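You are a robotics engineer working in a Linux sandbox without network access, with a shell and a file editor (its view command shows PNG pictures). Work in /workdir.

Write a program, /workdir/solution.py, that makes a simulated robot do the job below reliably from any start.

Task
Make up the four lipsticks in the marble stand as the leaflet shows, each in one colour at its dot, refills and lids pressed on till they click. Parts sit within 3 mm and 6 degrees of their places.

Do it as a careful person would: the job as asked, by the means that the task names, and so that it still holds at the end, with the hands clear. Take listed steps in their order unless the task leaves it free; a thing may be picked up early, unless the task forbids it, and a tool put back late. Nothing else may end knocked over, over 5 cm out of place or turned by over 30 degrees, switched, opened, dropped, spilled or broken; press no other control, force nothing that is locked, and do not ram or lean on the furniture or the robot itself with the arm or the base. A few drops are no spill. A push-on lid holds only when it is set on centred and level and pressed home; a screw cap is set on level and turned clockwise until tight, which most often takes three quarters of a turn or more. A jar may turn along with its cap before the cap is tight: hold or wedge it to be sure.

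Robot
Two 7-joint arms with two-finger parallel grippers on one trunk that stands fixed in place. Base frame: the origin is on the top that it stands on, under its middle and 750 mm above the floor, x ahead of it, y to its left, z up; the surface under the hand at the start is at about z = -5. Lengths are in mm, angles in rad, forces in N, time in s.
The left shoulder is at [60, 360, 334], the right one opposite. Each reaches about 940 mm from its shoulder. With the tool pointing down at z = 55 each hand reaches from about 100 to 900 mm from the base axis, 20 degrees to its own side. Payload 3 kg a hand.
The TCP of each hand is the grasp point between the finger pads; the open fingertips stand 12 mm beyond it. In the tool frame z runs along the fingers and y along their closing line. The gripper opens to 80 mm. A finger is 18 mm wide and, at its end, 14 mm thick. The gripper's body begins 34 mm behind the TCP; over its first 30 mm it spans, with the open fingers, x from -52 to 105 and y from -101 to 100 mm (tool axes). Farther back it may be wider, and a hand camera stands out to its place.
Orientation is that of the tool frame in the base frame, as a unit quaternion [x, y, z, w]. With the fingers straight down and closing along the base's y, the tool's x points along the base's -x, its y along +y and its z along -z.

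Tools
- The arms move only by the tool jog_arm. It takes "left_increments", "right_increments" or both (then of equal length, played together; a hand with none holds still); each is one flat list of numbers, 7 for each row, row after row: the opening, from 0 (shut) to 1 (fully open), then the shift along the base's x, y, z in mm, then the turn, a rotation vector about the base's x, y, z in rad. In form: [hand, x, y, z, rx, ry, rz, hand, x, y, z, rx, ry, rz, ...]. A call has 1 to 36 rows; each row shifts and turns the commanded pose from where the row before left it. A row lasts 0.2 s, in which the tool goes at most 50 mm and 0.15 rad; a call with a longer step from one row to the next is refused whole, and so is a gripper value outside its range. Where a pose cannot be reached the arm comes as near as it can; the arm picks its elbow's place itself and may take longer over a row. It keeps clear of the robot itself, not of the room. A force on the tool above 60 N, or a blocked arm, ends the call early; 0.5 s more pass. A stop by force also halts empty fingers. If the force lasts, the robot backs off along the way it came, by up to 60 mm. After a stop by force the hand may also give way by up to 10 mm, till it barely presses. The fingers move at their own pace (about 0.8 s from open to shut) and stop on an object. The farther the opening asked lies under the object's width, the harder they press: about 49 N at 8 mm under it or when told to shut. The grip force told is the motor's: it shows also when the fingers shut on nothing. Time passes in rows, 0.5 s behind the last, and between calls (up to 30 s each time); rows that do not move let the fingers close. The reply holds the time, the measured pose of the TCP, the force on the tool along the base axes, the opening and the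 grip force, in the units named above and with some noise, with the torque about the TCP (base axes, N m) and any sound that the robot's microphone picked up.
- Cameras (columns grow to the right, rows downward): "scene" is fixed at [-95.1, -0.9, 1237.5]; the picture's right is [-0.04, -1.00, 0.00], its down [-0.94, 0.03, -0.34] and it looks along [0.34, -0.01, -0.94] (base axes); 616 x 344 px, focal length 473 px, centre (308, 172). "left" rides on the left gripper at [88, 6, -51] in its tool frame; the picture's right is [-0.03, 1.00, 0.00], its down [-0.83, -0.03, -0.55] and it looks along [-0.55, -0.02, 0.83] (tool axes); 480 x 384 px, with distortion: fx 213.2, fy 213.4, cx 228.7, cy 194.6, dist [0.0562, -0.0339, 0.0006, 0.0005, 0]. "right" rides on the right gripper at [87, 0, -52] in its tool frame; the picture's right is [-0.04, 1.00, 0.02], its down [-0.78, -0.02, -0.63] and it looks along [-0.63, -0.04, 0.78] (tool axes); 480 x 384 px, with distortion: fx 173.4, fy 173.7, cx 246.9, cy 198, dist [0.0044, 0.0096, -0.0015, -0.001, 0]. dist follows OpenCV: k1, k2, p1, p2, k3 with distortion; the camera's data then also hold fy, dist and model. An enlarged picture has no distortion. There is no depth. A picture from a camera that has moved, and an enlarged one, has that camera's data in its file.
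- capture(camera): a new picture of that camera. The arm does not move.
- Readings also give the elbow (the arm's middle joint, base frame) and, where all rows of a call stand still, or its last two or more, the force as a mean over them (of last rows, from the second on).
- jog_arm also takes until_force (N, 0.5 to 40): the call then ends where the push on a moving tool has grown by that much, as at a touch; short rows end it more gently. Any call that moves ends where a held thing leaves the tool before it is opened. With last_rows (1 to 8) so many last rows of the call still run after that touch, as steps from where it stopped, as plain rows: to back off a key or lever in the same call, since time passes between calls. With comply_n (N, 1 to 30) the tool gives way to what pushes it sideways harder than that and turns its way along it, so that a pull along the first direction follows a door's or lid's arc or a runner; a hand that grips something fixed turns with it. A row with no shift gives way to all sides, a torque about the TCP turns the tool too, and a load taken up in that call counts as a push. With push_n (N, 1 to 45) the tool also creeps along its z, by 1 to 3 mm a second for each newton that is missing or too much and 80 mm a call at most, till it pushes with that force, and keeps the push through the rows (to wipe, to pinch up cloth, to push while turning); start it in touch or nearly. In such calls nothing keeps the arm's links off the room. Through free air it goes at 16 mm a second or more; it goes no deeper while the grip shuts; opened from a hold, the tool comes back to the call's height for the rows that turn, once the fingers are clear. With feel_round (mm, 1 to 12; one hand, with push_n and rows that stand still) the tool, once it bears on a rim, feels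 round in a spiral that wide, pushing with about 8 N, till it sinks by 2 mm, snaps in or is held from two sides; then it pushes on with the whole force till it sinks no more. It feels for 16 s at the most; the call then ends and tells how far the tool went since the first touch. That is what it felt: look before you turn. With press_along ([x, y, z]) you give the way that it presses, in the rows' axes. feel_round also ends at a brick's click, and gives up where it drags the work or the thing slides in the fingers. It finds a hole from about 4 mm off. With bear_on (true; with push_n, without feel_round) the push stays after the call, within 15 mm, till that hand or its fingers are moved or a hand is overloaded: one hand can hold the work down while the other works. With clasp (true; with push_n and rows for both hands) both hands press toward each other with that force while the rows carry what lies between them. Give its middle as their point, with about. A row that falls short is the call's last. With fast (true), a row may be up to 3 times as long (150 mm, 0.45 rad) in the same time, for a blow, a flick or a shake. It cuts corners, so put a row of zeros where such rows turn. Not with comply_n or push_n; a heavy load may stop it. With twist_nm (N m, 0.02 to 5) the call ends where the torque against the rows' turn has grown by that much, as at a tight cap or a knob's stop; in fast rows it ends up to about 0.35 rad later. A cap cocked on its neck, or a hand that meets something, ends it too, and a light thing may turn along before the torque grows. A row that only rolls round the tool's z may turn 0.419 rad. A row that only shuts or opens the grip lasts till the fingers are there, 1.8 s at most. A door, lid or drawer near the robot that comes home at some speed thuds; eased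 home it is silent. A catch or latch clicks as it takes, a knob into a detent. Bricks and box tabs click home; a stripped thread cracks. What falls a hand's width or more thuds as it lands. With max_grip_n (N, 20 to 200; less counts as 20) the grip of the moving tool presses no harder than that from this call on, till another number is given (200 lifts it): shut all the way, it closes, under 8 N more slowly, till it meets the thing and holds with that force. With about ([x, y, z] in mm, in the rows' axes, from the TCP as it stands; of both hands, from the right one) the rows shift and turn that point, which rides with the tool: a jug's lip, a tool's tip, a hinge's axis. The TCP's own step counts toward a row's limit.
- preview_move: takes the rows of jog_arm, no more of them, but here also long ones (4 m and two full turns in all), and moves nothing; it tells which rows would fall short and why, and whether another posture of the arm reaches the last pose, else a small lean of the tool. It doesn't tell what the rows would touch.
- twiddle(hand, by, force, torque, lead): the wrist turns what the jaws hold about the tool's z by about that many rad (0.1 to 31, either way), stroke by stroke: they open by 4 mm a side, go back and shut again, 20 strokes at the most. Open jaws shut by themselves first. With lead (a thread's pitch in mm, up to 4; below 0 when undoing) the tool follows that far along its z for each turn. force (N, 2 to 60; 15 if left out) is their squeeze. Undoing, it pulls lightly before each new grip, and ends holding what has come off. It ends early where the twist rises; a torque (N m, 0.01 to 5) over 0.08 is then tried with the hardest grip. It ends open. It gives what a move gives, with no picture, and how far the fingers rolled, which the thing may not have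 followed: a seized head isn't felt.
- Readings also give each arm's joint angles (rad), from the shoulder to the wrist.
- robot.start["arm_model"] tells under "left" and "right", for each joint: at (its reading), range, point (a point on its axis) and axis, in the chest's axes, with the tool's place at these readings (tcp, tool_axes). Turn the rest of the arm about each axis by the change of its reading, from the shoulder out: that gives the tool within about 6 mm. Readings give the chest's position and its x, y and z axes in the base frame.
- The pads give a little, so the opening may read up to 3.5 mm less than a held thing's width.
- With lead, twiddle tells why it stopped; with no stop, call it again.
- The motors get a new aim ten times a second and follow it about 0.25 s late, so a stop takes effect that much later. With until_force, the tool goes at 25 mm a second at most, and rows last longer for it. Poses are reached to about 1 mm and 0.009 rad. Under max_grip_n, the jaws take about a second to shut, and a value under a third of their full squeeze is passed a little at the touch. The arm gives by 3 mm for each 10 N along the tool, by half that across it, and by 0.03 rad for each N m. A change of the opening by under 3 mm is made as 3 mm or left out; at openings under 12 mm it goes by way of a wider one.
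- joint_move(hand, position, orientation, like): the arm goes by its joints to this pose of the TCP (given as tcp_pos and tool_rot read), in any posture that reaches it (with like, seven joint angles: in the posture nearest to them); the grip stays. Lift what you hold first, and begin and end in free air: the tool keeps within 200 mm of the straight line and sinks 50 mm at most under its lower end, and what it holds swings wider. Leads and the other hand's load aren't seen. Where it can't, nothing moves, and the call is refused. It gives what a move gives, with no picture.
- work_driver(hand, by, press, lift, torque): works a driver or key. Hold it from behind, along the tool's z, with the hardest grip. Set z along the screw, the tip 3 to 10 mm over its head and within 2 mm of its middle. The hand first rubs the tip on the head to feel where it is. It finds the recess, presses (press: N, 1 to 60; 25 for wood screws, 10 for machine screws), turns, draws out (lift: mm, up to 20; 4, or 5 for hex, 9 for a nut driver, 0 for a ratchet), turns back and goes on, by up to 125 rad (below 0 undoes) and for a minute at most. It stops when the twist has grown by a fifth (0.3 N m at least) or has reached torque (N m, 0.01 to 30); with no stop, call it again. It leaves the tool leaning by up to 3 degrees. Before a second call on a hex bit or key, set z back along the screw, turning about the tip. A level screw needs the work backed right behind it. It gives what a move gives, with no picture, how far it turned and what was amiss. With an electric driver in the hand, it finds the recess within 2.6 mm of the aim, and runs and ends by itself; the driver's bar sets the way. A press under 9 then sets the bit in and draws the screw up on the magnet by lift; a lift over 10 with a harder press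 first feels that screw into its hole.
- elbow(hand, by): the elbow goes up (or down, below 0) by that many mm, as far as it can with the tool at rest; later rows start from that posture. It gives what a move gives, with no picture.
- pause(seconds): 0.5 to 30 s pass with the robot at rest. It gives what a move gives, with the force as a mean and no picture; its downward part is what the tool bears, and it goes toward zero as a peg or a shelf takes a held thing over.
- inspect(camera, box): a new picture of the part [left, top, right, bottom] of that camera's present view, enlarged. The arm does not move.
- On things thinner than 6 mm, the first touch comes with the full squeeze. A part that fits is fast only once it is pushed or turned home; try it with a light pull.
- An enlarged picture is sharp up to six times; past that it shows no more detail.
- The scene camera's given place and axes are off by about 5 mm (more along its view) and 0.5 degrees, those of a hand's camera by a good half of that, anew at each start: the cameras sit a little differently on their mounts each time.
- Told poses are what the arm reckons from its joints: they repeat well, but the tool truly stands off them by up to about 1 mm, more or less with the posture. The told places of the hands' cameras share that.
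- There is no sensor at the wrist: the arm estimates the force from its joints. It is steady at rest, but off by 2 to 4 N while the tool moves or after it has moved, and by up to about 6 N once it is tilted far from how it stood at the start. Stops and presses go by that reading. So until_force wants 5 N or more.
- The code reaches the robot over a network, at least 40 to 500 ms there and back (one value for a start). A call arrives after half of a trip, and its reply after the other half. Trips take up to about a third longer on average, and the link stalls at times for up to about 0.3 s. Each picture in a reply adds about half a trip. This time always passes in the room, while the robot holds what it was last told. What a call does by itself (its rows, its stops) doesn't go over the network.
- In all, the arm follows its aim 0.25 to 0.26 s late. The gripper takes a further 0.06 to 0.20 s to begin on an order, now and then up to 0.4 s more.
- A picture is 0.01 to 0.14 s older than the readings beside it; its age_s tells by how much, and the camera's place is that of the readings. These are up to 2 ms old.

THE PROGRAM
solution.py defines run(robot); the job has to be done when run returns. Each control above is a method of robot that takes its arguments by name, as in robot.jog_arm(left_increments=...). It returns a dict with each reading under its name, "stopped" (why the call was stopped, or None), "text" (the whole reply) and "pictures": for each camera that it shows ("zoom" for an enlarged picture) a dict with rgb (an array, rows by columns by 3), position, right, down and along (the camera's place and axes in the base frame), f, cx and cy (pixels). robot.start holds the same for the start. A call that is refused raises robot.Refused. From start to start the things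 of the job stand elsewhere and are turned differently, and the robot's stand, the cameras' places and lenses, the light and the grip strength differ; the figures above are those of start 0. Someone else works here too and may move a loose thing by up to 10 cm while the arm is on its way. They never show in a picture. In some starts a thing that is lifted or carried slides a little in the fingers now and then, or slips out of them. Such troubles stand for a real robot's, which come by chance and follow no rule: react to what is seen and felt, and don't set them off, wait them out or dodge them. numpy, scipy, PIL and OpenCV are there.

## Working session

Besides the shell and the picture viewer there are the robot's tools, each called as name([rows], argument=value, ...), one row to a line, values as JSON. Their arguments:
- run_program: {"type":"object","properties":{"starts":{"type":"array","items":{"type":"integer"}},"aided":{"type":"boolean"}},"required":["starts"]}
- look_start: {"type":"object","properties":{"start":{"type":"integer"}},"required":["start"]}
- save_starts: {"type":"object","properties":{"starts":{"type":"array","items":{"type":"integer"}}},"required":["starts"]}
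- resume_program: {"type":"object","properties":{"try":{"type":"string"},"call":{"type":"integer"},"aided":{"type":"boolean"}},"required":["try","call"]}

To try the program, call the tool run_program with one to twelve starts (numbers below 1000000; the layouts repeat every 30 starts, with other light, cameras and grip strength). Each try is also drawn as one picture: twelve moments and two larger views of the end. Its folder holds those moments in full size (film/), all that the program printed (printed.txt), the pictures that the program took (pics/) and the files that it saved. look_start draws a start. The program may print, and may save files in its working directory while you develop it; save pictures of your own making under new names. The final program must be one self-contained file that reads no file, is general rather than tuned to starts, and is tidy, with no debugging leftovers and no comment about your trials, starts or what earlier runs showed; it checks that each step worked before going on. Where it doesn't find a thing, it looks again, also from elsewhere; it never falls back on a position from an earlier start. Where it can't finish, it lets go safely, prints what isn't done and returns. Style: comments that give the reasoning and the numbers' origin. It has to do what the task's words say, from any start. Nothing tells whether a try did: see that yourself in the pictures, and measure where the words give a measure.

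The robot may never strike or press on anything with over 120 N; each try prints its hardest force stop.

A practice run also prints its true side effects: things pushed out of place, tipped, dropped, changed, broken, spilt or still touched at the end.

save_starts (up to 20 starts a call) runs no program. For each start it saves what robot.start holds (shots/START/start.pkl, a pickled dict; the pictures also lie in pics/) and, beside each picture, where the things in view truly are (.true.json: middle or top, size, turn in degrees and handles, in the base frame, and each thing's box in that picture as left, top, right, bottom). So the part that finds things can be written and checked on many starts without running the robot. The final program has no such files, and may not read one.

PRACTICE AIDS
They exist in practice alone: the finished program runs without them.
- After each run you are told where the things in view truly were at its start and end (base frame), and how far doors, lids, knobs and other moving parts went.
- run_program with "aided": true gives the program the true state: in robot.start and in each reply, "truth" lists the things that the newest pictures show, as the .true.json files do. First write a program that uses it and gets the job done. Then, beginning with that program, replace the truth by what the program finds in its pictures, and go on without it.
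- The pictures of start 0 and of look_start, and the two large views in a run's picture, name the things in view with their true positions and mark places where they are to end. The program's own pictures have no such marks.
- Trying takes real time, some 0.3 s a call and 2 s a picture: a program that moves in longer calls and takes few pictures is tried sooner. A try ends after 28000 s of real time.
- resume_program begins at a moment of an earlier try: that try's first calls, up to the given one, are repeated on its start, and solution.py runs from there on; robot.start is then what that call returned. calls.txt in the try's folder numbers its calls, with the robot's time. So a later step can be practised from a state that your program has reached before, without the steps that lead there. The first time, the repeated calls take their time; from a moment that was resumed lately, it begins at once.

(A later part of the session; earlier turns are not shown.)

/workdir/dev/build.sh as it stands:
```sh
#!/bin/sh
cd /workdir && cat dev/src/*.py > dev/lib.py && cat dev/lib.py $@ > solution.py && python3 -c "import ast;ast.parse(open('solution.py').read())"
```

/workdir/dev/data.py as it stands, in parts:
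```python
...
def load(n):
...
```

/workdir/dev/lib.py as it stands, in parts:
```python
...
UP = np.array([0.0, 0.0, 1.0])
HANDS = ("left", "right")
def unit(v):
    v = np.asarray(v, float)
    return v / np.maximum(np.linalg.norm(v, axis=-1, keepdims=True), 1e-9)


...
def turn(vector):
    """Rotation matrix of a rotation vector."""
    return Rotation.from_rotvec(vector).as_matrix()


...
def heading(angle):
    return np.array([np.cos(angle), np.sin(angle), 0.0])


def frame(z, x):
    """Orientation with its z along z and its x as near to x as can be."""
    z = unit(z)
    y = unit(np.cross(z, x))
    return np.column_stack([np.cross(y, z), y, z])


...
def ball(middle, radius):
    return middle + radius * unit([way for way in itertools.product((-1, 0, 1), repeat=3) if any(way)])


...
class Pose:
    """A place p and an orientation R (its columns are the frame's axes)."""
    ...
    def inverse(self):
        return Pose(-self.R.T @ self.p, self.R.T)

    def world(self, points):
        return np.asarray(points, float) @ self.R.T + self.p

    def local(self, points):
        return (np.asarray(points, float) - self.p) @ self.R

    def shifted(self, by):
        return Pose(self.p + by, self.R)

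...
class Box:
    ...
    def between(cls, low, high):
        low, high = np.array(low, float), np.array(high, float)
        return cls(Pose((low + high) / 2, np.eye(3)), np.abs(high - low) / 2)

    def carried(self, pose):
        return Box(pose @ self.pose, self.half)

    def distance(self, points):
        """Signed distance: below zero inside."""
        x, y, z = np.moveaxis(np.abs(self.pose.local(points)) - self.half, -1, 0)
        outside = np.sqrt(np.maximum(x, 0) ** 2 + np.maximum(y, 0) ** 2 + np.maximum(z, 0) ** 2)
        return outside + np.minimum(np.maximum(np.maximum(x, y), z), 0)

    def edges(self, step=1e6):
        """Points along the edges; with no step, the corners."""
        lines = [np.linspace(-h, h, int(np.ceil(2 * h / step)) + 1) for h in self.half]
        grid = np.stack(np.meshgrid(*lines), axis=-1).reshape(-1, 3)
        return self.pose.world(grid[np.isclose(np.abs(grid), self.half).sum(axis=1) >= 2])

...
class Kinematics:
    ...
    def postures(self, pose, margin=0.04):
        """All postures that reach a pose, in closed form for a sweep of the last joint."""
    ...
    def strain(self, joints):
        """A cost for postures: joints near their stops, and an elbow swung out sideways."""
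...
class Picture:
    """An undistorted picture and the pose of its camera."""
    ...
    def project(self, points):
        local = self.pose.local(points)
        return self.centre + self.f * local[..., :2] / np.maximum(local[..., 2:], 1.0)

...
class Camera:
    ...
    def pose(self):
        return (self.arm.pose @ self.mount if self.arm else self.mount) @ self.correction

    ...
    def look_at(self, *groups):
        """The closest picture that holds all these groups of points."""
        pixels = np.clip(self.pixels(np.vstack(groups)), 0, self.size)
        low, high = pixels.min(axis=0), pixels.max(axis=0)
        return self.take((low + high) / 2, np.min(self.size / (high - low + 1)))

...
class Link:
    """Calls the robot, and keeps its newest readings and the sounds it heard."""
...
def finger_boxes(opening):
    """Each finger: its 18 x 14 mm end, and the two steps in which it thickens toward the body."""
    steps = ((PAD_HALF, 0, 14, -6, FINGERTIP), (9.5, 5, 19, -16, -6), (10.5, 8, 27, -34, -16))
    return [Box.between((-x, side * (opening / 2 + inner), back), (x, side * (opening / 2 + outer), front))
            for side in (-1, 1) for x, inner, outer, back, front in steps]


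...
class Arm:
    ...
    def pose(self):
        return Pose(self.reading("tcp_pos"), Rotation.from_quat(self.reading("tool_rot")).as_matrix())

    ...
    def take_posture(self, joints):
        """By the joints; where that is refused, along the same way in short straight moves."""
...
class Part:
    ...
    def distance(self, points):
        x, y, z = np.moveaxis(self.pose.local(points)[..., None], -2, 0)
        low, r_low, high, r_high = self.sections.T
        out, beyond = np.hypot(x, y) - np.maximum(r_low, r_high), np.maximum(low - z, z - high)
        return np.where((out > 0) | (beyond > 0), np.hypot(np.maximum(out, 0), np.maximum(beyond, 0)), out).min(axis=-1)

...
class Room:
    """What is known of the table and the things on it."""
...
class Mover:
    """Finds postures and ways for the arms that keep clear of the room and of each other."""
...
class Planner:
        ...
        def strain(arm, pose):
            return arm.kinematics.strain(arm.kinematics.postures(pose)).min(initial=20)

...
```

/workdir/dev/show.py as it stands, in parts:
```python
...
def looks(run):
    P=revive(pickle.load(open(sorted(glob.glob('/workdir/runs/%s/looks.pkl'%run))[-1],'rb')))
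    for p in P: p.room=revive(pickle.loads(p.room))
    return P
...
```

```bash
cd /workdir && grep -n 'plan grasp red refill' runs/017_start18/log.txt | tail -30 | cut -c1-150; grep -n 'STOP\|stopped' runs/017_start18/log.txt | sed -n 8,22p | cut -c1-120; cat dev/show.py; cd dev && python3 show.py 017_start18 46,47,49,51 1600
```

```text
180:  plan grasp red refill -> right cost 19.4 w 54.5 o 68.5 z [ 0.  0. -1.] x [-1.   0.1  0. ] 0.2s
238:  plan grasp red refill -> right cost 19.3 w 54.5 o 68.5 z [ 0.  0. -1.] x [-1.   0.1  0. ] 0.2s
323:  plan grasp red refill -> right cost 19.3 w 54.5 o 68.5 z [ 0.  0. -1.] x [-1.   0.1  0. ] 0.2s
407:  plan grasp red refill -> right cost 20.0 w 54.5 o 68.5 z [ 0.  0. -1.] x [-1.   0.1  0. ] 0.2s
409:  plan grasp red refill -> right cost 20.0 w 54.5 o 68.5 z [ 0.  0. -1.] x [-1.   0.1  0. ] 0.2s
418:  plan grasp red refill -> right cost 18.1 w 54.5 o 68.5 z [-0. -0. -1.] x [-1.   0.2  0. ] 0.2s
424:  plan grasp red refill -> right cost 21.6 w 54.5 o 68.5 z [-0. -0. -1.] x [-1.   0.2  0. ] 0.2s
426:  plan grasp red refill -> right cost 21.6 w 54.5 o 68.5 z [-0. -0. -1.] x [-1.   0.2  0. ] 0.2s
434:  plan grasp red refill -> right cost 20.5 w 54.5 o 68.5 z [-0. -0. -1.] x [-1.   0.2  0. ] 0.2s
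440:  plan grasp red refill -> right cost 24.0 w 54.5 o 68.5 z [-0. -0. -1.] x [-1.   0.2  0. ] 0.2s
442:  plan grasp red refill -> right cost 24.0 w 54.5 o 68.5 z [-0. -0. -1.] x [-1.   0.2  0. ] 0.2s
450:  plan grasp red refill -> right cost 23.0 w 54.5 o 68.5 z [-0. -0. -1.] x [-1.   0.2  0. ] 0.2s
456:  plan grasp red refill -> right cost 26.5 w 54.5 o 68.5 z [-0. -0. -1.] x [-1.   0.2  0. ] 0.2s
458:  plan grasp red refill -> right cost 26.5 w 54.5 o 68.5 z [-0. -0. -1.] x [-1.   0.2  0. ] 0.2s
466:  plan grasp red refill -> right cost 25.5 w 54.5 o 68.5 z [-0. -0. -1.] x [-1.   0.2  0. ] 0.2s
472:  plan grasp red refill -> right cost 29.0 w 54.5 o 68.5 z [-0. -0. -1.] x [-1.   0.2  0. ] 0.2s
474:  plan grasp red refill -> right cost 29.0 w 54.5 o 68.5 z [-0. -0. -1.] x [-1.   0.2  0. ] 0.2s
482:  plan grasp red refill -> right cost 28.0 w 54.5 o 68.5 z [-0. -0. -1.] x [-1.   0.2  0. ] 0.2s
488:  plan grasp red refill -> right cost 31.6 w 54.5 o 68.5 z [-0. -0. -1.] x [-1.   0.2  0. ] 0.2s
490:  plan grasp red refill -> right cost 31.6 w 54.5 o 68.5 z [-0. -0. -1.] x [-1.   0.2  0. ] 0.2s
498:  plan grasp red refill -> right cost 30.5 w 54.5 o 68.5 z [-0. -0. -1.] x [-1.   0.2  0. ] 0.2s
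504:  plan grasp red refill -> right cost 34.0 w 54.5 o 68.5 z [-0. -0. -1.] x [-1.   0.2  0. ] 0.2s
506:  plan grasp red refill -> right cost 34.0 w 54.5 o 68.5 z [-0. -0. -1.] x [-1.   0.2  0. ] 0.2s
514:  plan grasp red refill -> right cost 33.0 w 54.5 o 68.5 z [-0. -0. -1.] x [-1.   0.2  0. ] 0.2s
520:  plan grasp red refill -> right cost 36.5 w 54.5 o 68.5 z [-0. -0. -1.] x [-1.   0.2  0. ] 0.2s
522:  plan grasp red refill -> right cost 36.5 w 54.5 o 68.5 z [-0. -0. -1.] x [-1.   0.2  0. ] 0.2s
530:  plan grasp red refill -> right cost 35.6 w 54.5 o 68.5 z [-0. -0. -1.] x [-1.   0.2  0. ] 0.2s
536:  plan grasp red refill -> right cost 39.1 w 54.5 o 68.5 z [-0. -0. -1.] x [-1.   0.2  0. ] 0.2s
538:  plan grasp red refill -> right cost 39.1 w 54.5 o 68.5 z [-0. -0. -1.] x [-1.   0.2  0. ] 0.2s
546:  plan grasp red refill -> right cost 38.1 w 54.5 o 68.5 z [-0. -0. -1.] x [-1.   0.2  0. ] 0.2s
266:   #181 295s jog l [ 338.5 -180.1    9.1] F [-0.6 -1.2  1.8] o 15.4  stopped in row 10 (left hand): the force on the
308:   #211 340s jog r [351.4  39.   51.6] F [-0.9 -1.3  0.8] o 15.6  stopped in row 9 (right hand): the force on the to
347:   #234 388s jog r [421.4 200.7   5.2] F [-0.3  0.8 -1.3] o 54.1  stopped in row 10 (right hand): the force on the t
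393:   #268 442s jog r [342.6 -55.6  50.3] F [-1.6 -0.3  0.9] o 16.8  stopped in row 9 (right hand): the force on the to
420:   #283 463s jog r [510.9 -28.2  15. ] F [-1.8  0.1  0.2] o 68.8  stopped in row 9 (right hand): the force on the to
436:   #289 472s jog r [511.1 -28.5  16.1] F [-3.4  0.1 -0.4] o 68.8  stopped in row 9 (right hand): the force on the to
452:   #295 480s jog r [511.1 -28.4  16.3] F [-1.1 -0.8 -0.3] o 68.8  stopped in row 9 (right hand): the force on the to
468:   #301 489s jog r [511.  -28.7  16.6] F [-1.  -0.5 -0.4] o 68.8  stopped in row 9 (right hand): the force on the to
484:   #307 497s jog r [511.6 -28.4  16.9] F [-2.5  0.7  0.1] o 68.8  stopped in row 9 (right hand): the force on the to
500:   #313 506s jog r [510.9 -28.6  16.7] F [-0.9 -1.2 -1.3] o 68.8  stopped in row 9 (right hand): the force on the to
516:   #319 515s jog r [512.  -27.9  16.3] F [-1.5  0.7 -0.8] o 68.8  stopped in row 9 (right hand): the force on the to
532:   #325 523s jog r [511.  -28.5  15.6] F [-0.6  0.6 -0.5] o 68.8  stopped in row 9 (right hand): the force on the to
548:   #331 531s jog r [511.6 -28.4  16.7] F [-1.8 -0.2  0.4] o 68.8  stopped in row 9 (right hand): the force on the to
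599:   #366 587s jog r [347.7  -7.9  73.8] F [-0.2 -1.3 -0.7] o 22.1  stopped in row 19 (right hand): the force on the t
689:   #425 689s jog l [352.7  39.4  73.6] F [-0.7 -0.8 -0.8] o 21.9  stopped in row 19 (left hand): the force on the to
from data import *
import lib
def revive(o):
    if isinstance(o,dict) and '__c' in o:
        x=object.__new__(getattr(lib,o['__c'])); x.__dict__.update({k:np.float32(v) if k=='rgb' else revive(v) for k,v in o.items() if k!='__c'}); return x
    if isinstance(o,(list,tuple)): return type(o)(revive(v) for v in o)
    if isinstance(o,dict): return {k:revive(v) for k,v in o.items()}
    return o
def looks(run):
    P=revive(pickle.load(open(sorted(glob.glob('/workdir/runs/%s/looks.pkl'%run))[-1],'rb')))
    for p in P: p.room=revive(pickle.loads(p.room))
    return P
def draw(p):
    im=bgr(p.rgb); last={}
    for t,s,_ in p.fits: last[str(t) if isinstance(t,Part) else type(t)]=(t,s)
    for t,s in last.values(): im=overlay(p,t,screens=s,im=im)
    cv2.putText(im,str(p.number),(5,25),0,.8,(0,255,255),2); return im
if __name__=='__main__':
    P=looks(sys.argv[1]); ids=[int(i) for i in sys.argv[2].split(',')]; c=min(len(ids),4)
    mont([draw(P[i]) for i in ids],c,'/workdir/dev/a.png',int(sys.argv[3]) if len(sys.argv)>3 else 360*c)
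```

View /workdir/dev/a.png

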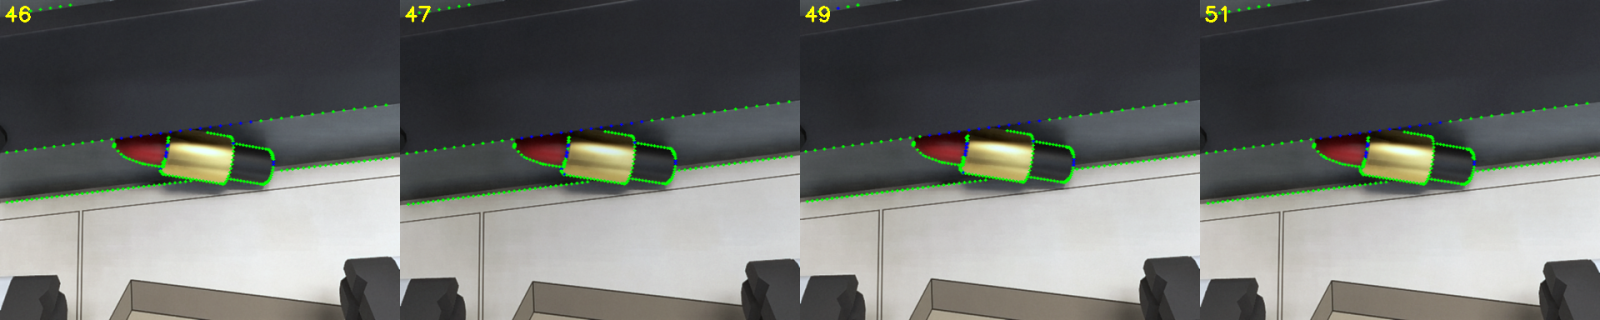

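```bash
cd /workdir; ls runs/017_start18; ls runs/017_start18/film
```

```text
calls.txt
film
film.png
log.txt
looks.pkl
pics
printed.txt
solution.py
00_0s.png
01_31s.png
02_75s.png
03_103s.png
04_132s.png
05_164s.png
06_232s.png
07_291s.png
08_363s.png
09_449s.png
10_620s.png
11_696s.png
```

```bash
cd /workdir && sed -n 280,288p runs/017_start18/calls.txt | cut -c1-200; cat dev/src/60_finding.py | sed -n '/^def find_leaflet/,/^def find_r/p'; python3 -c "
import json,glob
f=glob.glob('shots/18/pics/*scene*.true.json')[0]
for t in (lambda j: j if isinstance(j,list) else j.get('things',j))(json.load(open(f))): print(t)
" | cut -c1-250
```

```text
280 458.7 s joint_move
281 458.9 s inspect
282 460.7 s jog_arm
283 463.3 s jog_arm
284 464.6 s jog_arm
285 465.9 s jog_arm
286 467.4 s joint_move
287 467.6 s inspect
288 469.4 s jog_arm
def find_leaflet(view, room):
    """The leaflet's foot is the nearest sharp, straight line that is much longer than stand or rack."""
    light = np.log(view.value + 10)
    yaws, across, ahead = np.radians(np.arange(-30, 30, 0.3)), np.arange(-480.0, 480, 4), np.arange(250.0, 700)
    flat = np.stack(np.meshgrid(ahead, across, [room.table + 3], indexing="ij"), axis=-1)[:, :, 0]
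    sharpness = np.abs(ndimage.gaussian_filter(light, (0.8, 1.5), order=(1, 0))) / view.cell
    sharpness[~ndimage.binary_erosion(view.valid, iterations=4)] = 0
    lined = np.array([cv2.remap(sharpness, np.float32(view.project(flat @ turn(UP * yaw).T)), None, cv2.INTER_LINEAR)
                      for yaw in yaws])
    lined = ramp(ndimage.maximum_filter1d(lined, 3, axis=1), 0.02, 0.05)
    share = ndimage.uniform_filter1d(lined, 90, axis=2, mode="constant")   # over 360 mm
    at_yaw, at_ahead, at_across = np.nonzero(share > max(0.93 * share.max(), 0.7))
    if not len(at_yaw):
        return None
    middles = ahead[at_ahead] * np.cos(yaws[at_yaw]) - across[at_across] * np.sin(yaws[at_yaw])
    k = int(np.median(at_yaw[middles < middles.min() + 40]))
    row = at_ahead[at_yaw == k].min() + 2
    # The printed frame runs along just above the foot; with it, the line's ends stand out from things beside it.
    along = np.minimum(lined[k, row - 2:row + 3].max(axis=0), lined[k, row + 6:row + 18].max(axis=0))
    gain = np.cumsum(along - 0.5)
    first, last = np.unravel_index(np.argmax(np.triu(gain - gain[:, None])), (len(gain),) * 2)
    # The line is that of the shadow, 4 mm before the board's edge, which is 4 mm off the table.
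    foot = turn(UP * yaws[k]) @ [ahead[row] + 4, (across[first] + across[last]) / 2 + 2, room.table + 4]
    return Leaflet(Pose(foot, turn(UP * (yaws[k] - np.pi / 2))), across[last] - across[first] + 4)


def table_in(view, room):
    """The pixels that show the table, and neither the leaflet's drawings nor the room beyond."""
    blank = 30.0   # the leaflet has no drawings up to this height
    return view.valid & view.mask(
        lambda places: (room.tabletop().distance(places) < blank) & ~room.leaflet.box.hides(view.pose.p, places),
        room.table + blank)


def find_rack(view, room):
{'name': 'lipstick stand', 'centre': [342.0, 16.0, 2.0], 'size': [211.0, 61.0, 23.0], 'yaw': -96.0, 'tilt': 0, 'foot_top_z': [-9.0, 14.0], 'box': [265, 138, 355, 187]}
{'name': 'lipstick case', 'centre': [328.0, 282.0, 8.0], 'size': [22.0, 22.0, 35.0], 'yaw': 173.0, 'tilt': 0, 'foot_top_z': [-9.0, 25.0], 'box': [204, 204, 216, 215]}
{'name': 'lipstick case', 'centre': [231.0, 161.0, 8.0], 'size': [22.0, 22.0, 35.0], 'yaw': -28.0, 'tilt': 0, 'foot_top_z': [-9.0, 25.0], 'box': [267, 222, 277, 233]}
{'name': 'lipstick case', 'centre': [330.0, 216.0, 8.0], 'size': [22.0, 22.0, 35.0], 'yaw': -22.0, 'tilt': 0, 'foot_top_z': [-9.0, 25.0], 'box': [230, 192, 241, 204]}
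{'name': 'lipstick case', 'centre': [545.0, 341.0, 8.0], 'size': [22.0, 22.0, 35.0], 'yaw': 91.0, 'tilt': 0, 'foot_top_z': [-9.0, 25.0], 'box': [151, 132, 165, 145]}
{'name': 'lipstick refill', 'centre': [512.0, -29.0, -1.0], 'size': [17.0, 17.0, 55.0], 'yaw': -25.0, 'tilt': 90, 'foot_top_z': [-10.0, 9.0], 'box': [290, 94, 311, 101]}
{'name': 'lipstick lid', 'centre': [354.0, -313.0, 2.0], 'size': [22.0, 22.0, 46.0], 'yaw': -159.0, 'tilt': 90, 'foot_top_z': [-9.0, 13.0], 'box': [419, 101, 438, 119]}
{'name': 'lipstick refill', 'centre': [452.0, -173.0, -1.0], 'size': [17.0, 17.0, 55.0], 'yaw': 52.0, 'tilt': 90, 'foot_top_z': [-9.0, 8.0], 'box': [351, 92, 372, 101]}
{'name': 'lipstick lid', 'centre': [429.0, -229.0, 14.0], 'size': [22.0, 22.0, 46.0], 'yaw': -53.0, 'tilt': 0, 'foot_top_z': [-9.0, 37.0], 'box': [380, 87, 392, 102]}
{'name': 'lipstick refill', 'centre': [441.0, 154.0, -1.0], 'size': [17.0, 17.0, 55.0], 'yaw': 40.0, 'tilt': 90, 'foot_top_z': [-9.0, 8.0], 'box': [233, 141, 254, 154]}
{'name': 'lipstick lid', 'centre': [208.0, -129.0, 2.0], 'size': [22.0, 22.0, 46.0], 'yaw': 53.0, 'tilt': 90, 'foot_top_z': [-9.0, 13.0], 'box': [376, 183, 397, 196]}
{'name': 'lipstick refill', 'centre': [434.0, -87.0, -1.0], 'size': [17.0, 17.0, 55.0], 'yaw': 93.0, 'tilt': 90, 'foot_top_z': [-9.0, 8.0], 'box': [323, 110, 344, 122]}
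{'name': 'lipstick lid', 'centre': [282.0, -379.0, 2.0], 'size': [22.0, 22.0, 46.0], 'yaw': -77.0, 'tilt': 90, 'foot_top_z': [-9.0, 13.0], 'box': [455, 116, 475, 133]}
{'name': 'leaflet', 'centre': [624.0, -14.0, 124.0], 'size': [421.0, 193.0, 266.0], 'yaw': -94.0, 'tilt': 0, 'foot_top_z': [-9.0, 257.0], 'box': [185, 0, 367, 120]}
{'name': 'refill rack', 'centre': [478.0, -3.0, 1.0], 'size': [192.0, 38.0, 19.0], 'yaw': 86.0, 'tilt': 180, 'foot_top_z': [-9.0, 10.0], 'box': [258, 93, 335, 132]}
```

```bash
cd /workdir && cat > /tmp/e.py <<'EOF'


def run(robot):
    link = Link(robot); arms = [Arm(link, h) for h in HANDS]; L, R = arms
    def save(name, p): cv2.imwrite(name + '.png', np.uint8(np.clip(p.rgb, 0, 255))[..., ::-1])
    import pickle
    print(R.pose.p, R.opening)
    out = {}
    for k, s in enumerate((-1, 1)):
        tip = R.pose.world([0, s * (R.opening / 2 + 3), 12])
        p = R.camera.look_at(ball(tip, 28)); save('r%d' % k, p)
    # left camera looks along the slot
    along = R.pose.R[:, 1] * np.sign(R.pose.R[1, 1])
    tip = R.pose.p + along * 41 - 12 * UP
    room = Room(); room.table = -8.0
    mover = Mover(arms, room)
    eye = tip + along * 150 + UP * 45
    cam = Pose(eye, frame(tip - eye, np.cross(tip - eye, -UP)))
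    for roll in (np.pi / 2, -np.pi / 2):
        tool = cam @ Pose(np.zeros(3), turn([0, 0, roll])) @ L.camera.mount.inverse()
        print(roll, tool.p, tool.R[:, 2], len(L.kinematics.postures(tool)))
    z = unit(-along * 0.3 - UP)
    tool = Pose(tip + along * 105 + UP * 55 - np.array([25, 0, 0]), frame(-UP, along))
EOF
dev/build.sh /tmp/e.py
```

```text
(no output)
```

resume_program(try="017_start18", call=283)

```text
start 18: the program ran to its end; ended at 464 s after 4 calls; force stops 0; side effects: lipsticks leaflet is still touched; picture: runs/018_start18/film.png
truly, at the start (base frame, mm): lipstick stand middle [342.0, 16.0, 2.0], turned -96.0 degrees; lipstick case middle [328.0, 282.0, 8.0], turned 173.0 degrees; lipstick case middle [231.0, 161.0, 8.0], turned -28.0 degrees; lipstick case middle [330.0, 216.0, 8.0], turned -22.0 degrees; lipstick case middle [545.0, 341.0, 8.0], turned 91.0 degrees; lipstick refill middle [512.0, -29.0, -1.0], turned -25.0 degrees; lipstick lid middle [354.0, -313.0, 2.0], turned -159.0 degrees; lipstick refill middle [452.0, -173.0, -1.0], turned 52.0 degrees; lipstick lid middle [429.0, -229.0, 14.0], turned -53.0 degrees; lipstick refill middle [441.0, 154.0, -1.0], turned 40.0 degrees; lipstick lid middle [208.0, -129.0, 2.0], turned 53.0 degrees; lipstick refill middle [434.0, -87.0, -1.0], turned 93.0 degrees; lipstick lid middle [282.0, -379.0, 2.0], turned -77.0 degrees; leaflet middle [624.0, -14.0, 124.0], turned -94.0 degrees; refill rack middle [478.0, -3.0, 1.0], turned 86.0 degrees
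truly, at the end (base frame, mm): lipstick stand middle [341.0, 16.0, 2.0], turned -96.0 degrees; lipstick case middle [356.0, 87.0, 16.0], turned 39.0 degrees; lipstick case middle [351.0, 39.0, 16.0], turned 151.0 degrees; lipstick case middle [346.0, -9.0, 16.0], turned -68.0 degrees; lipstick case middle [342.0, -57.0, 16.0], turned 119.0 degrees; lipstick refill middle [512.0, -29.0, -1.0], turned -25.0 degrees; lipstick lid middle [354.0, -313.0, 2.0], turned -159.0 degrees; lipstick refill middle [351.0, 39.0, 45.0], turned -146.0 degrees; lipstick lid middle [429.0, -229.0, 14.0], turned -53.0 degrees; lipstick refill middle [346.0, -9.0, 45.0], turned 147.0 degrees; lipstick lid middle [208.0, -129.0, 2.0], turned 53.0 degrees; lipstick refill middle [342.0, -57.0, 45.0], turned 159.0 degrees; lipstick lid middle [282.0, -379.0, 2.0], turned -77.0 degrees; refill rack middle [478.0, -3.0, 1.0], turned 86.0 degrees; leaflet middle [624.0, -14.0, 124.0], turned -94.0 degrees
[511.  -28.1  14.9] 68.8
1.5707963267948966 [475.04982356  86.8612184   21.68874871] [ 0.37497418 -0.87852056 -0.29596621] 100
-1.5707963267948966 [580.83012468  69.37688789  23.72125046] [-0.63435524 -0.74788161 -0.1956183 ] 36
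```

```bash
cd /workdir/dev && cat > t14.py <<'EOF'
from show import *
import json
for run in ['017_start18','017_start22','017_start8','017_start4','016_start9','016_start5']:
    s=run.split('start')[1]
    try: P=looks(run)
    except Exception as e: print(run,e); continue
    j=json.load(open(glob.glob('/workdir/shots/%s/pics/*scene*.true.json'%s)[0])); j=j if isinstance(j,list) else j.get('things',j)
    t=[x for x in j if x['name']=='leaflet'][0]; r=[x for x in j if x['name']=='refill rack'][0]
    n=heading(np.radians(t['yaw']+90)); front=np.array(t['centre'])-n*t['size'][1]/2
    print(run,t['size'],t['yaw'],t['foot_top_z'],'table %.1f'%P[-1].room.table)
    seen=None
    for p in P:
        l=p.room.leaflet
        if l is None or not hasattr(l,'pose'): continue
        loc=l.pose.local(front)
        key=tuple(np.round(loc,1))
        if key!=seen: print('   pic',p.number,p.cam,'true front in my frame',loc.round(1),'yaw %.1f'%np.degrees(np.arctan2(l.pose.R[1,0],l.pose.R[0,0])),'w',l.width)
        seen=key
EOF
python3 t14.py | head -70; python3 - <<'EOF'
import cv2,numpy as np
cv2.imwrite('/workdir/dev/a.png',np.hstack([cv2.imread('/workdir/runs/018_start18/r%d.png'%k) for k in (0,1)]))
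EOF
```

```text
017_start18 [421.0, 193.0, 266.0] -94.0 [-9.0, 257.0] table -8.7
   pic 12 left true front in my frame [  0.1   1.2 125. ] yaw -93.6 w 428.0
   pic 19 right true front in my frame [  0.6  -1.1 128.7] yaw -94.2 w 424.0
   pic 47 right true front in my frame [  0.6  -2.  128.7] yaw -94.3 w 424.0
   pic 48 right true front in my frame [  0.6  -2.2 128.7] yaw -94.3 w 424.0
   pic 51 right true front in my frame [  0.6  -2.1 128.7] yaw -94.3 w 424.0
   pic 52 right true front in my frame [  0.6  -2.2 128.7] yaw -94.3 w 424.0
   pic 53 right true front in my frame [  0.6  -2.3 128.7] yaw -94.3 w 424.0
   pic 54 right true front in my frame [  0.6  -2.  128.7] yaw -94.3 w 424.0
   pic 55 left true front in my frame [  0.6  -2.3 128.7] yaw -94.3 w 424.0
017_start22 [442.0, 203.0, 279.0] -76.0 [-1.0, 278.0] table -1.3
   pic 12 left true front in my frame [  7.8  -0.  139. ] yaw -75.6 w 448.0
   pic 19 left true front in my frame [  1.8  -2.  135.3] yaw -75.6 w 452.0
   pic 48 left true front in my frame [  1.8  -1.5 135.3] yaw -75.6 w 452.0
   pic 49 right true front in my frame [  1.8   1.  135.3] yaw -75.8 w 452.0
017_start8 [445.0, 204.0, 281.0] -103.0 [-3.0, 278.0] table -3.6
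   pic 12 left true front in my frame [ -3.5  -5.4 138. ] yaw -103.5 w 448.0
   pic 19 left true front in my frame [ -3.5  -2.4 136.6] yaw -103.5 w 448.0
   pic 50 right true front in my frame [ -3.5  -0.9 136.6] yaw -103.5 w 448.0
   pic 51 right true front in my frame [ -3.5  -0.8 136.6] yaw -103.6 w 448.0
   pic 53 left true front in my frame [ -3.5   0.5 136.6] yaw -103.6 w 448.0
017_start4 [424.0, 195.0, 268.0] -80.0 [-3.0, 265.0] table -3.7
   pic 9 left true front in my frame [  5.6  -7.7 132. ] yaw -80.1 w 440.0
   pic 28 right true front in my frame [  3.   -0.9 130.7] yaw -80.4 w 432.0
   pic 52 left true front in my frame [  3.   -0.3 130.7] yaw -80.5 w 432.0
016_start9 [442.0, 203.0, 279.0] -85.0 [-3.0, 276.0] table -3.3
016_start5 [413.0, 190.0, 261.0] -89.0 [-3.0, 258.0] table -2.9
```

View /workdir/dev/a.png

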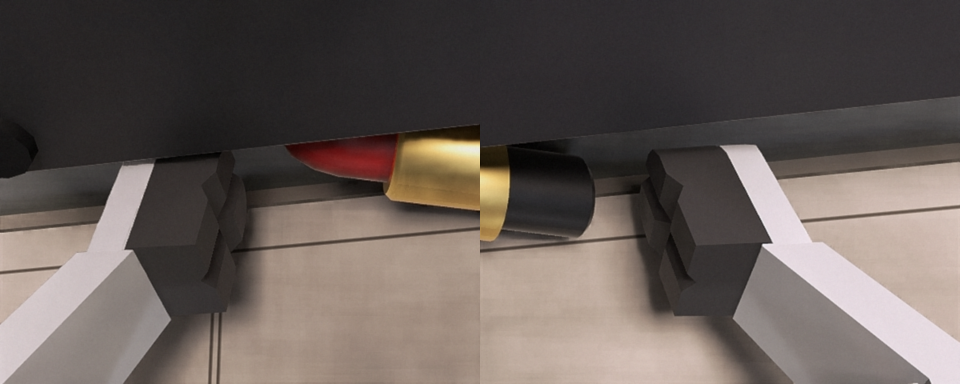

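```bash
cd /workdir && sed -n 380,408p runs/017_start22/log.txt | cut -c1-170; grep -n 'stopped' runs/017_start22/log.txt | sed -n 13,24p | cut -c1-90; echo; sed -n 392,466p runs/017_start8/log.txt | grep -E 'plan grasp|stopped|fit pic.*(Leaf|Rack)' | cut -c1-130; cd dev; python3 show.py 017_start22 47,48,49,50 1600
```

```text
  fit pic46 red refill sup 0.77 d [ 0.4  0.3 -0.6] rot [-0.1  0.   0. ]
  plan grasp orange refill -> right cost 19.2 w 60.1 o 74.1 z [ 0.  0. -1.] x [-1.  -0.2  0. ] 0.6s
PICK ('refill', 1)
  plan grasp orange refill -> right cost 19.2 w 60.1 o 74.1 z [ 0.  0. -1.] x [-1.  -0.2  0. ] 0.5s
   #254 507s jog r [ 353.4 -177.7  122.1] F [-1.4  0.5 -2.6] o 73.7  
   #255 509s joi r [514.4 -97.2  73. ] F [-2.2  0.  -0.9] o 73.7  dq 0.01 
 look_closely right ('refill', 1)
  fit pic47 Rack sup 0.55 d [-0.6  0.1  0. ] rot [ 0.   0.  -0.1]
  fit pic47 Leaflet sup 0.81 d [ 0.  -0.5  0. ] rot [ 0.  0. -0.]
 note_parts 
     orange refill [512 -98   8] [0. 1. 0.]
  fit pic47 orange refill sup 0.97 d [ 0.   0.1 -0.1] rot [-0.   0.  -0.2]
  plan grasp orange refill -> right cost 18.2 w 60.1 o 74.1 z [-0. -0. -1.] x [-1.  -0.2  0. ] 0.5s
   #257 512s jog r [513.8 -98.   55.2] F [-0.7  0.3  0.2] o 73.7  
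   #258 515s jog r [513.5 -97.5  28.8] F [-3.   0.8 -0.8] o 73.7  stopped in row 7 (right hand): the force on the tool changed by as muc
   #259 516s jog r [513.9 -96.4  73.5] F [-2.2 -0.7 -1.9] o 73.7  
RECOVER the right hand did not get hold of the orange refill
   #260 518s jog r [513.6 -96.6 118.7] F [-1.6  1.3 -0.9] o 73.7  
  plan grasp orange refill -> left cost 21.0 w 60.6 o 74.6 z [ 0.4  0.  -0.9] x [0.9 0.  0.4] 0.4s
PICK ('refill', 1)
  plan grasp orange refill -> left cost 21.0 w 60.6 o 74.6 z [ 0.4  0.  -0.9] x [0.9 0.  0.4] 0.4s
   #261 521s jog l [399.6 324.4 620.6] F [1.  1.9 1.7] o 74.9  
   #262 523s joi r [ 552.1 -205.   383.7] F [-2.   0.6 -1.9] o 73.7  dq 0.02 
   #263 526s joi r [ 400.3 -323.3  620. ] F [ 0.6  0.  -0.9] o 73.7  dq 0.01 
   #264 527s joi l [565.8 236.7 482.8] F [0.8 1.3 1. ] o 74.9  dq 0.04 
   #265 529s joi l [612.1  63.5 294.5] F [0.7 1.8 1.3] o 74.9  dq 0.03 
   #266 531s joi l [608.1  44.4 272.7] F [-1.2  0.7  0.7] o 74.5  dq 0.48 stopped (left hand): the force on the tool passed its limit at 60 N (t
RECOVER the left arm was held up on its way
  plan grasp orange refill -> left cost 20.8 w 60.6 o 74.6 z [ 0.4  0.  -0.9] x [0.9 0.  0.4] 0.5s
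448:   #282 562s jog r [511.  -97.9  22.2] F [-1.   0.4 -0.9] o 73.7  stopped in row 9 (ri
464:   #288 573s jog r [510.4 -98.5  20.7] F [-1.4  0.4 -1.3] o 73.7  stopped in row 9 (ri
480:   #294 584s jog r [511.3 -97.4  22.3] F [-2.   0.1 -0.4] o 73.7  stopped in row 9 (ri
496:   #300 594s jog r [511.5 -98.   21.6] F [-3.2  1.4  0.7] o 73.7  stopped in row 9 (ri
512:   #306 606s jog r [510.8 -98.2  19. ] F [-3.7 -0.4 -0.4] o 73.7  stopped in row 9 (ri
528:   #312 616s jog r [511.8 -97.9  21.1] F [-2.6 -0.7  1.2] o 73.7  stopped in row 9 (ri
587:   #348 693s jog r [305.8 -27.1  90.1] F [-2.9  0.2 -0.2] o 24.3  stopped in row 21 (r
643:   #387 771s jog l [ 353.1 -178.7   90.5] F [1.  1.8 2.9] o 23.9  stopped in row 21 (l
684:   #414 838s jog l [354.7 131.   17.6] F [0.2 1.4 1.5] o 22.8  stopped in row 10 (left
732:   #450 904s jog l [321.7 -77.6  90.1] F [0.7 1.  3.1] o 24.3  stopped in row 20 (left

  plan grasp pink refill -> right cost 15.1 w 61.4 o 75.4 z [ 0.  0. -1.] x [-1.   0.2  0. ] 1.3s
  plan grasp pink refill -> right cost 15.1 w 61.4 o 75.4 z [ 0.  0. -1.] x [-1.   0.2  0. ] 1.3s
  fit pic49 Leaflet sup 1.00 d [-0.  -1.5  0. ] rot [ 0.  0. -0.]
  plan grasp pink refill -> right cost 14.3 w 61.4 o 75.4 z [-0. -0. -1.] x [-1.   0.2 -0. ] 1.0s
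   #251 502s jog r [491.8  70.9  22. ] F [ 0.3  1.6 -1. ] o 75.7  stopped in row 9 (right hand): the force on the tool changed by 
  plan grasp pink refill -> right cost 17.8 w 61.4 o 75.4 z [-0. -0. -1.] x [-1.   0.2 -0. ] 1.3s
  plan grasp pink refill -> right cost 17.8 w 61.4 o 75.4 z [-0. -0. -1.] x [-1.   0.2 -0. ] 1.3s
  fit pic50 Leaflet sup 1.00 d [ 0.  -0.1  0. ] rot [ 0.  0. -0.]
  plan grasp pink refill -> right cost 16.8 w 61.4 o 75.4 z [-0. -0. -1.] x [-1.   0.2 -0. ] 1.2s
   #257 515s jog r [492.8  70.7  23.3] F [-0.9 -1.3 -1.3] o 75.7  stopped in row 9 (right hand): the force on the tool changed by 
  plan grasp pink refill -> right cost 20.3 w 61.4 o 75.4 z [-0. -0. -1.] x [-1.   0.2 -0. ] 1.4s
  plan grasp pink refill -> right cost 20.3 w 61.4 o 75.4 z [-0. -0. -1.] x [-1.   0.2 -0. ] 1.3s
  fit pic51 Leaflet sup 1.00 d [-0.  0.  0.] rot [ 0.   0.  -0.1]
  plan grasp pink refill -> right cost 19.2 w 61.4 o 75.4 z [-0. -0. -1.] x [-1.   0.2 -0. ] 1.3s
   #263 529s jog r [491.4  71.6  19.8] F [ 0.7 -0.5 -1.3] o 75.7  stopped in row 9 (right hand): the force on the tool changed by 
  plan grasp pink refill -> right cost 19.8 w 61.3 o 75.3 z [ 0.4  0.  -0.9] x [0.9 0.  0.4] 0.9s
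  plan grasp pink refill -> right cost 19.8 w 61.3 o 75.3 z [ 0.4  0.  -0.9] x [0.9 0.  0.4] 0.9s
  fit pic52 Leaflet sup 0.86 d [-0.  -1.3  0. ] rot [0.  0.  0.1]
  plan grasp pink refill -> left cost 23.7 w 61.2 o 75.2 z [-0. -0. -1.] x [-1.   0.2 -0. ] 1.1s
  fit pic53 Leaflet sup 0.00 d [0. 0. 0.] rot [0. 0. 0.]
  plan grasp pink refill -> left cost 22.7 w 61.2 o 75.2 z [-0. -0. -1.] x [-1.   0.2 -0. ] 0.9s
```

View /workdir/dev/a.png

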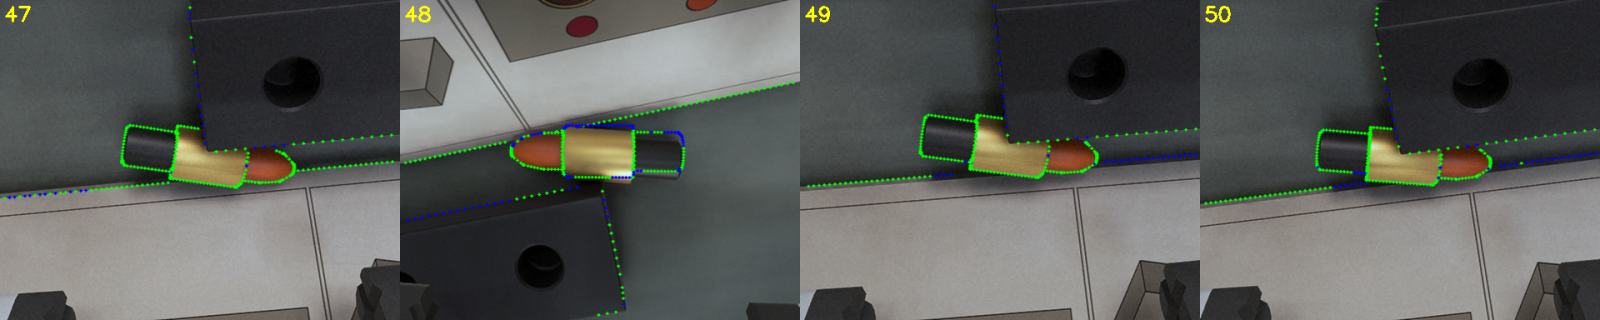

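```bash
cd /workdir && cat > /tmp/e.py <<'EOF'


def run(robot):
    link = Link(robot); arms = [Arm(link, h) for h in HANDS]; L, R = arms
    import pickle
    out = []
    along = heading(np.radians(86))
    for k, (d, h, x) in enumerate(((190, 120, -35), (190, 45, -45))):
        tool = Pose(R.pose.p + along * (d + 30) + UP * h + np.array([x, 0, 0]), frame(-UP - along * (0.3 + 0.5 * k), along))
        q = L.kinematics.postures(tool); q = q[np.argmin(L.kinematics.strain(q))]
        if k == 0:
            t0 = tool.shifted(np.array([-60, 0, 200])); q0 = L.kinematics.postures(t0); L.take_posture(q0[np.argmin(np.linalg.norm(q0 - q, axis=1))])
        L.take_posture(q)
        for j, (c, r) in enumerate(((R.pose.p + UP * 45 + [20, 0, 0], 95), (R.pose.p + along * 41 + [12, 0, -8], 25))):
            p = L.camera.look_at(ball(c, r)); out.append((np.uint8(p.rgb), p.f, p.centre, p.pose.p, p.pose.R))
    pickle.dump((out, R.pose.p, R.pose.R, R.opening), open('o.pkl', 'wb'))
EOF
dev/build.sh /tmp/e.py
```

```text
(no output)
```

resume_program(try="017_start18", call=283)

```text
start 18: the program ran to its end; ended at 472 s after 9 calls; force stops 0; side effects: lipsticks leaflet is still touched; picture: runs/019_start18/film.png
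truly, at the start (base frame, mm): lipstick stand middle [342.0, 16.0, 2.0], turned -96.0 degrees; lipstick case middle [328.0, 282.0, 8.0], turned 173.0 degrees; lipstick case middle [231.0, 161.0, 8.0], turned -28.0 degrees; lipstick case middle [330.0, 216.0, 8.0], turned -22.0 degrees; lipstick case middle [545.0, 341.0, 8.0], turned 91.0 degrees; lipstick refill middle [512.0, -29.0, -1.0], turned -25.0 degrees; lipstick lid middle [354.0, -313.0, 2.0], turned -159.0 degrees; lipstick refill middle [452.0, -173.0, -1.0], turned 52.0 degrees; lipstick lid middle [429.0, -229.0, 14.0], turned -53.0 degrees; lipstick refill middle [441.0, 154.0, -1.0], turned 40.0 degrees; lipstick lid middle [208.0, -129.0, 2.0], turned 53.0 degrees; lipstick refill middle [434.0, -87.0, -1.0], turned 93.0 degrees; lipstick lid middle [282.0, -379.0, 2.0], turned -77.0 degrees; leaflet middle [624.0, -14.0, 124.0], turned -94.0 degrees; refill rack middle [478.0, -3.0, 1.0], turned 86.0 degrees
truly, at the end (base frame, mm): lipstick stand middle [341.0, 16.0, 2.0], turned -96.0 degrees; lipstick case middle [356.0, 87.0, 16.0], turned 39.0 degrees; lipstick case middle [351.0, 39.0, 16.0], turned 151.0 degrees; lipstick case middle [346.0, -9.0, 16.0], turned -68.0 degrees; lipstick case middle [342.0, -57.0, 16.0], turned 119.0 degrees; lipstick refill middle [512.0, -29.0, -1.0], turned -25.0 degrees; lipstick lid middle [354.0, -313.0, 2.0], turned -159.0 degrees; lipstick refill middle [351.0, 39.0, 45.0], turned -146.0 degrees; lipstick lid middle [429.0, -229.0, 14.0], turned -53.0 degrees; lipstick refill middle [346.0, -9.0, 45.0], turned 147.0 degrees; lipstick lid middle [208.0, -129.0, 2.0], turned 53.0 degrees; lipstick refill middle [342.0, -57.0, 45.0], turned 159.0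 degrees; lipstick lid middle [282.0, -379.0, 2.0], turned -77.0 degrees; refill rack middle [478.0, -3.0, 1.0], turned 86.0 degrees; leaflet middle [624.0, -14.0, 124.0], turned -94.0 degrees
```

```bash
cd /workdir/dev && python3 - <<'EOF'
import pickle,glob,cv2,numpy as np
out,*_=pickle.load(open(sorted(glob.glob('/workdir/runs/*/o.pkl'))[-1],'rb'))
ims=[cv2.resize(o[0][...,::-1],None,fx=1.4,fy=1.4,interpolation=cv2.INTER_CUBIC) for o in out]
cv2.imwrite('a.png',np.vstack([np.hstack(ims[:2]),np.hstack(ims[2:])]))
EOF
```

```text
(no output)
```

View /workdir/dev/a.png

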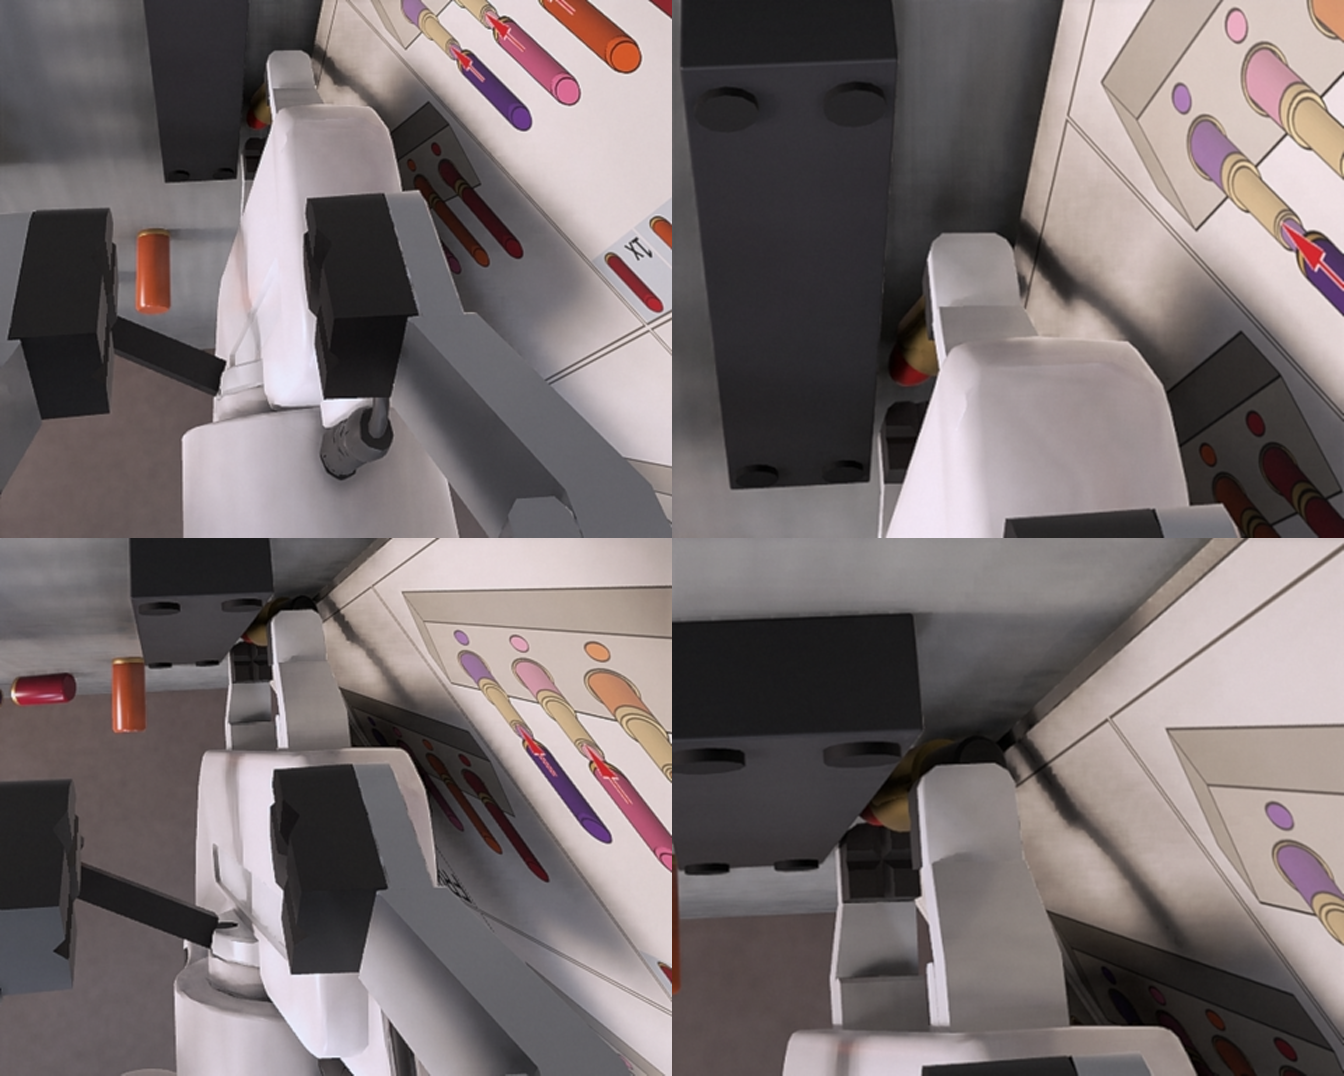

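```bash
cd /workdir/dev && cat > t15.py <<'EOF'
from show import *
out,p,R,o=pickle.load(open(sorted(glob.glob('/workdir/runs/*/o.pkl'))[-1],'rb'))
P=looks('017_start18'); lp=[x for x in P if x.cam=='left'][-1]
tool=Pose(p,R); print(R.round(2))
leaf=P[47].room.leaflet
ims=[]
for rgb,f,c,cp,cR in (out[0],out[2]):
    k=2.0
    pic=Picture(np.float32(rgb),f,c,Pose(cp,cR))
    im=cv2.resize(rgb[...,::-1],None,fx=k,fy=k,interpolation=cv2.INTER_CUBIC)
    def dots(pts,col):
        for q in pic.project(pts): cv2.circle(im,tuple(np.int32((q+.5)*k)),1,col,-1)
    for b in finger_boxes(o): dots(b.carried(tool).edges(2),(0,255,0))
    dots(Box.between((-25,-102,-55),(25,102,-34)).carried(tool).edges(3),(0,0,255))
    for y in (0,):
      dots(tool.world([[x,y,-34] for x in range(-52,25,2)]+[[-52,y,z] for z in range(-64,-34,2)]),(255,0,0))
    for y in (-20,0,20,48):
      m=leaf.box.pose.local(tool.world([0,y,0]))
      if y in (0,48): dots(leaf.box.pose.world([[m[0],-7,z] for z in np.arange(-leaf.box.half[2],0,2)]),(0,200,200))
    ims.append(im[::-1,::-1])
cv2.imwrite('a.png',np.hstack(ims))
for b in finger_boxes(o): print(leaf.box.distance(b.carried(tool).edges(2)).min())
print([round(leaf.box.distance(tool.world([-52,y,-34])),1) for y in (-100,-30,0,30,100)])
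EOF
python3 t15.py
```

```text
[[-0.99  0.16  0.  ]
 [ 0.16  0.99 -0.  ]
 [-0.   -0.   -1.  ]]
13.67385553602406
23.997953090356393
29.16132194525595
7.909006353545459
17.537055374722993
21.934585060743583
[np.float64(9.8), np.float64(4.9), np.float64(2.8), np.float64(0.7), np.float64(-4.1)]
```

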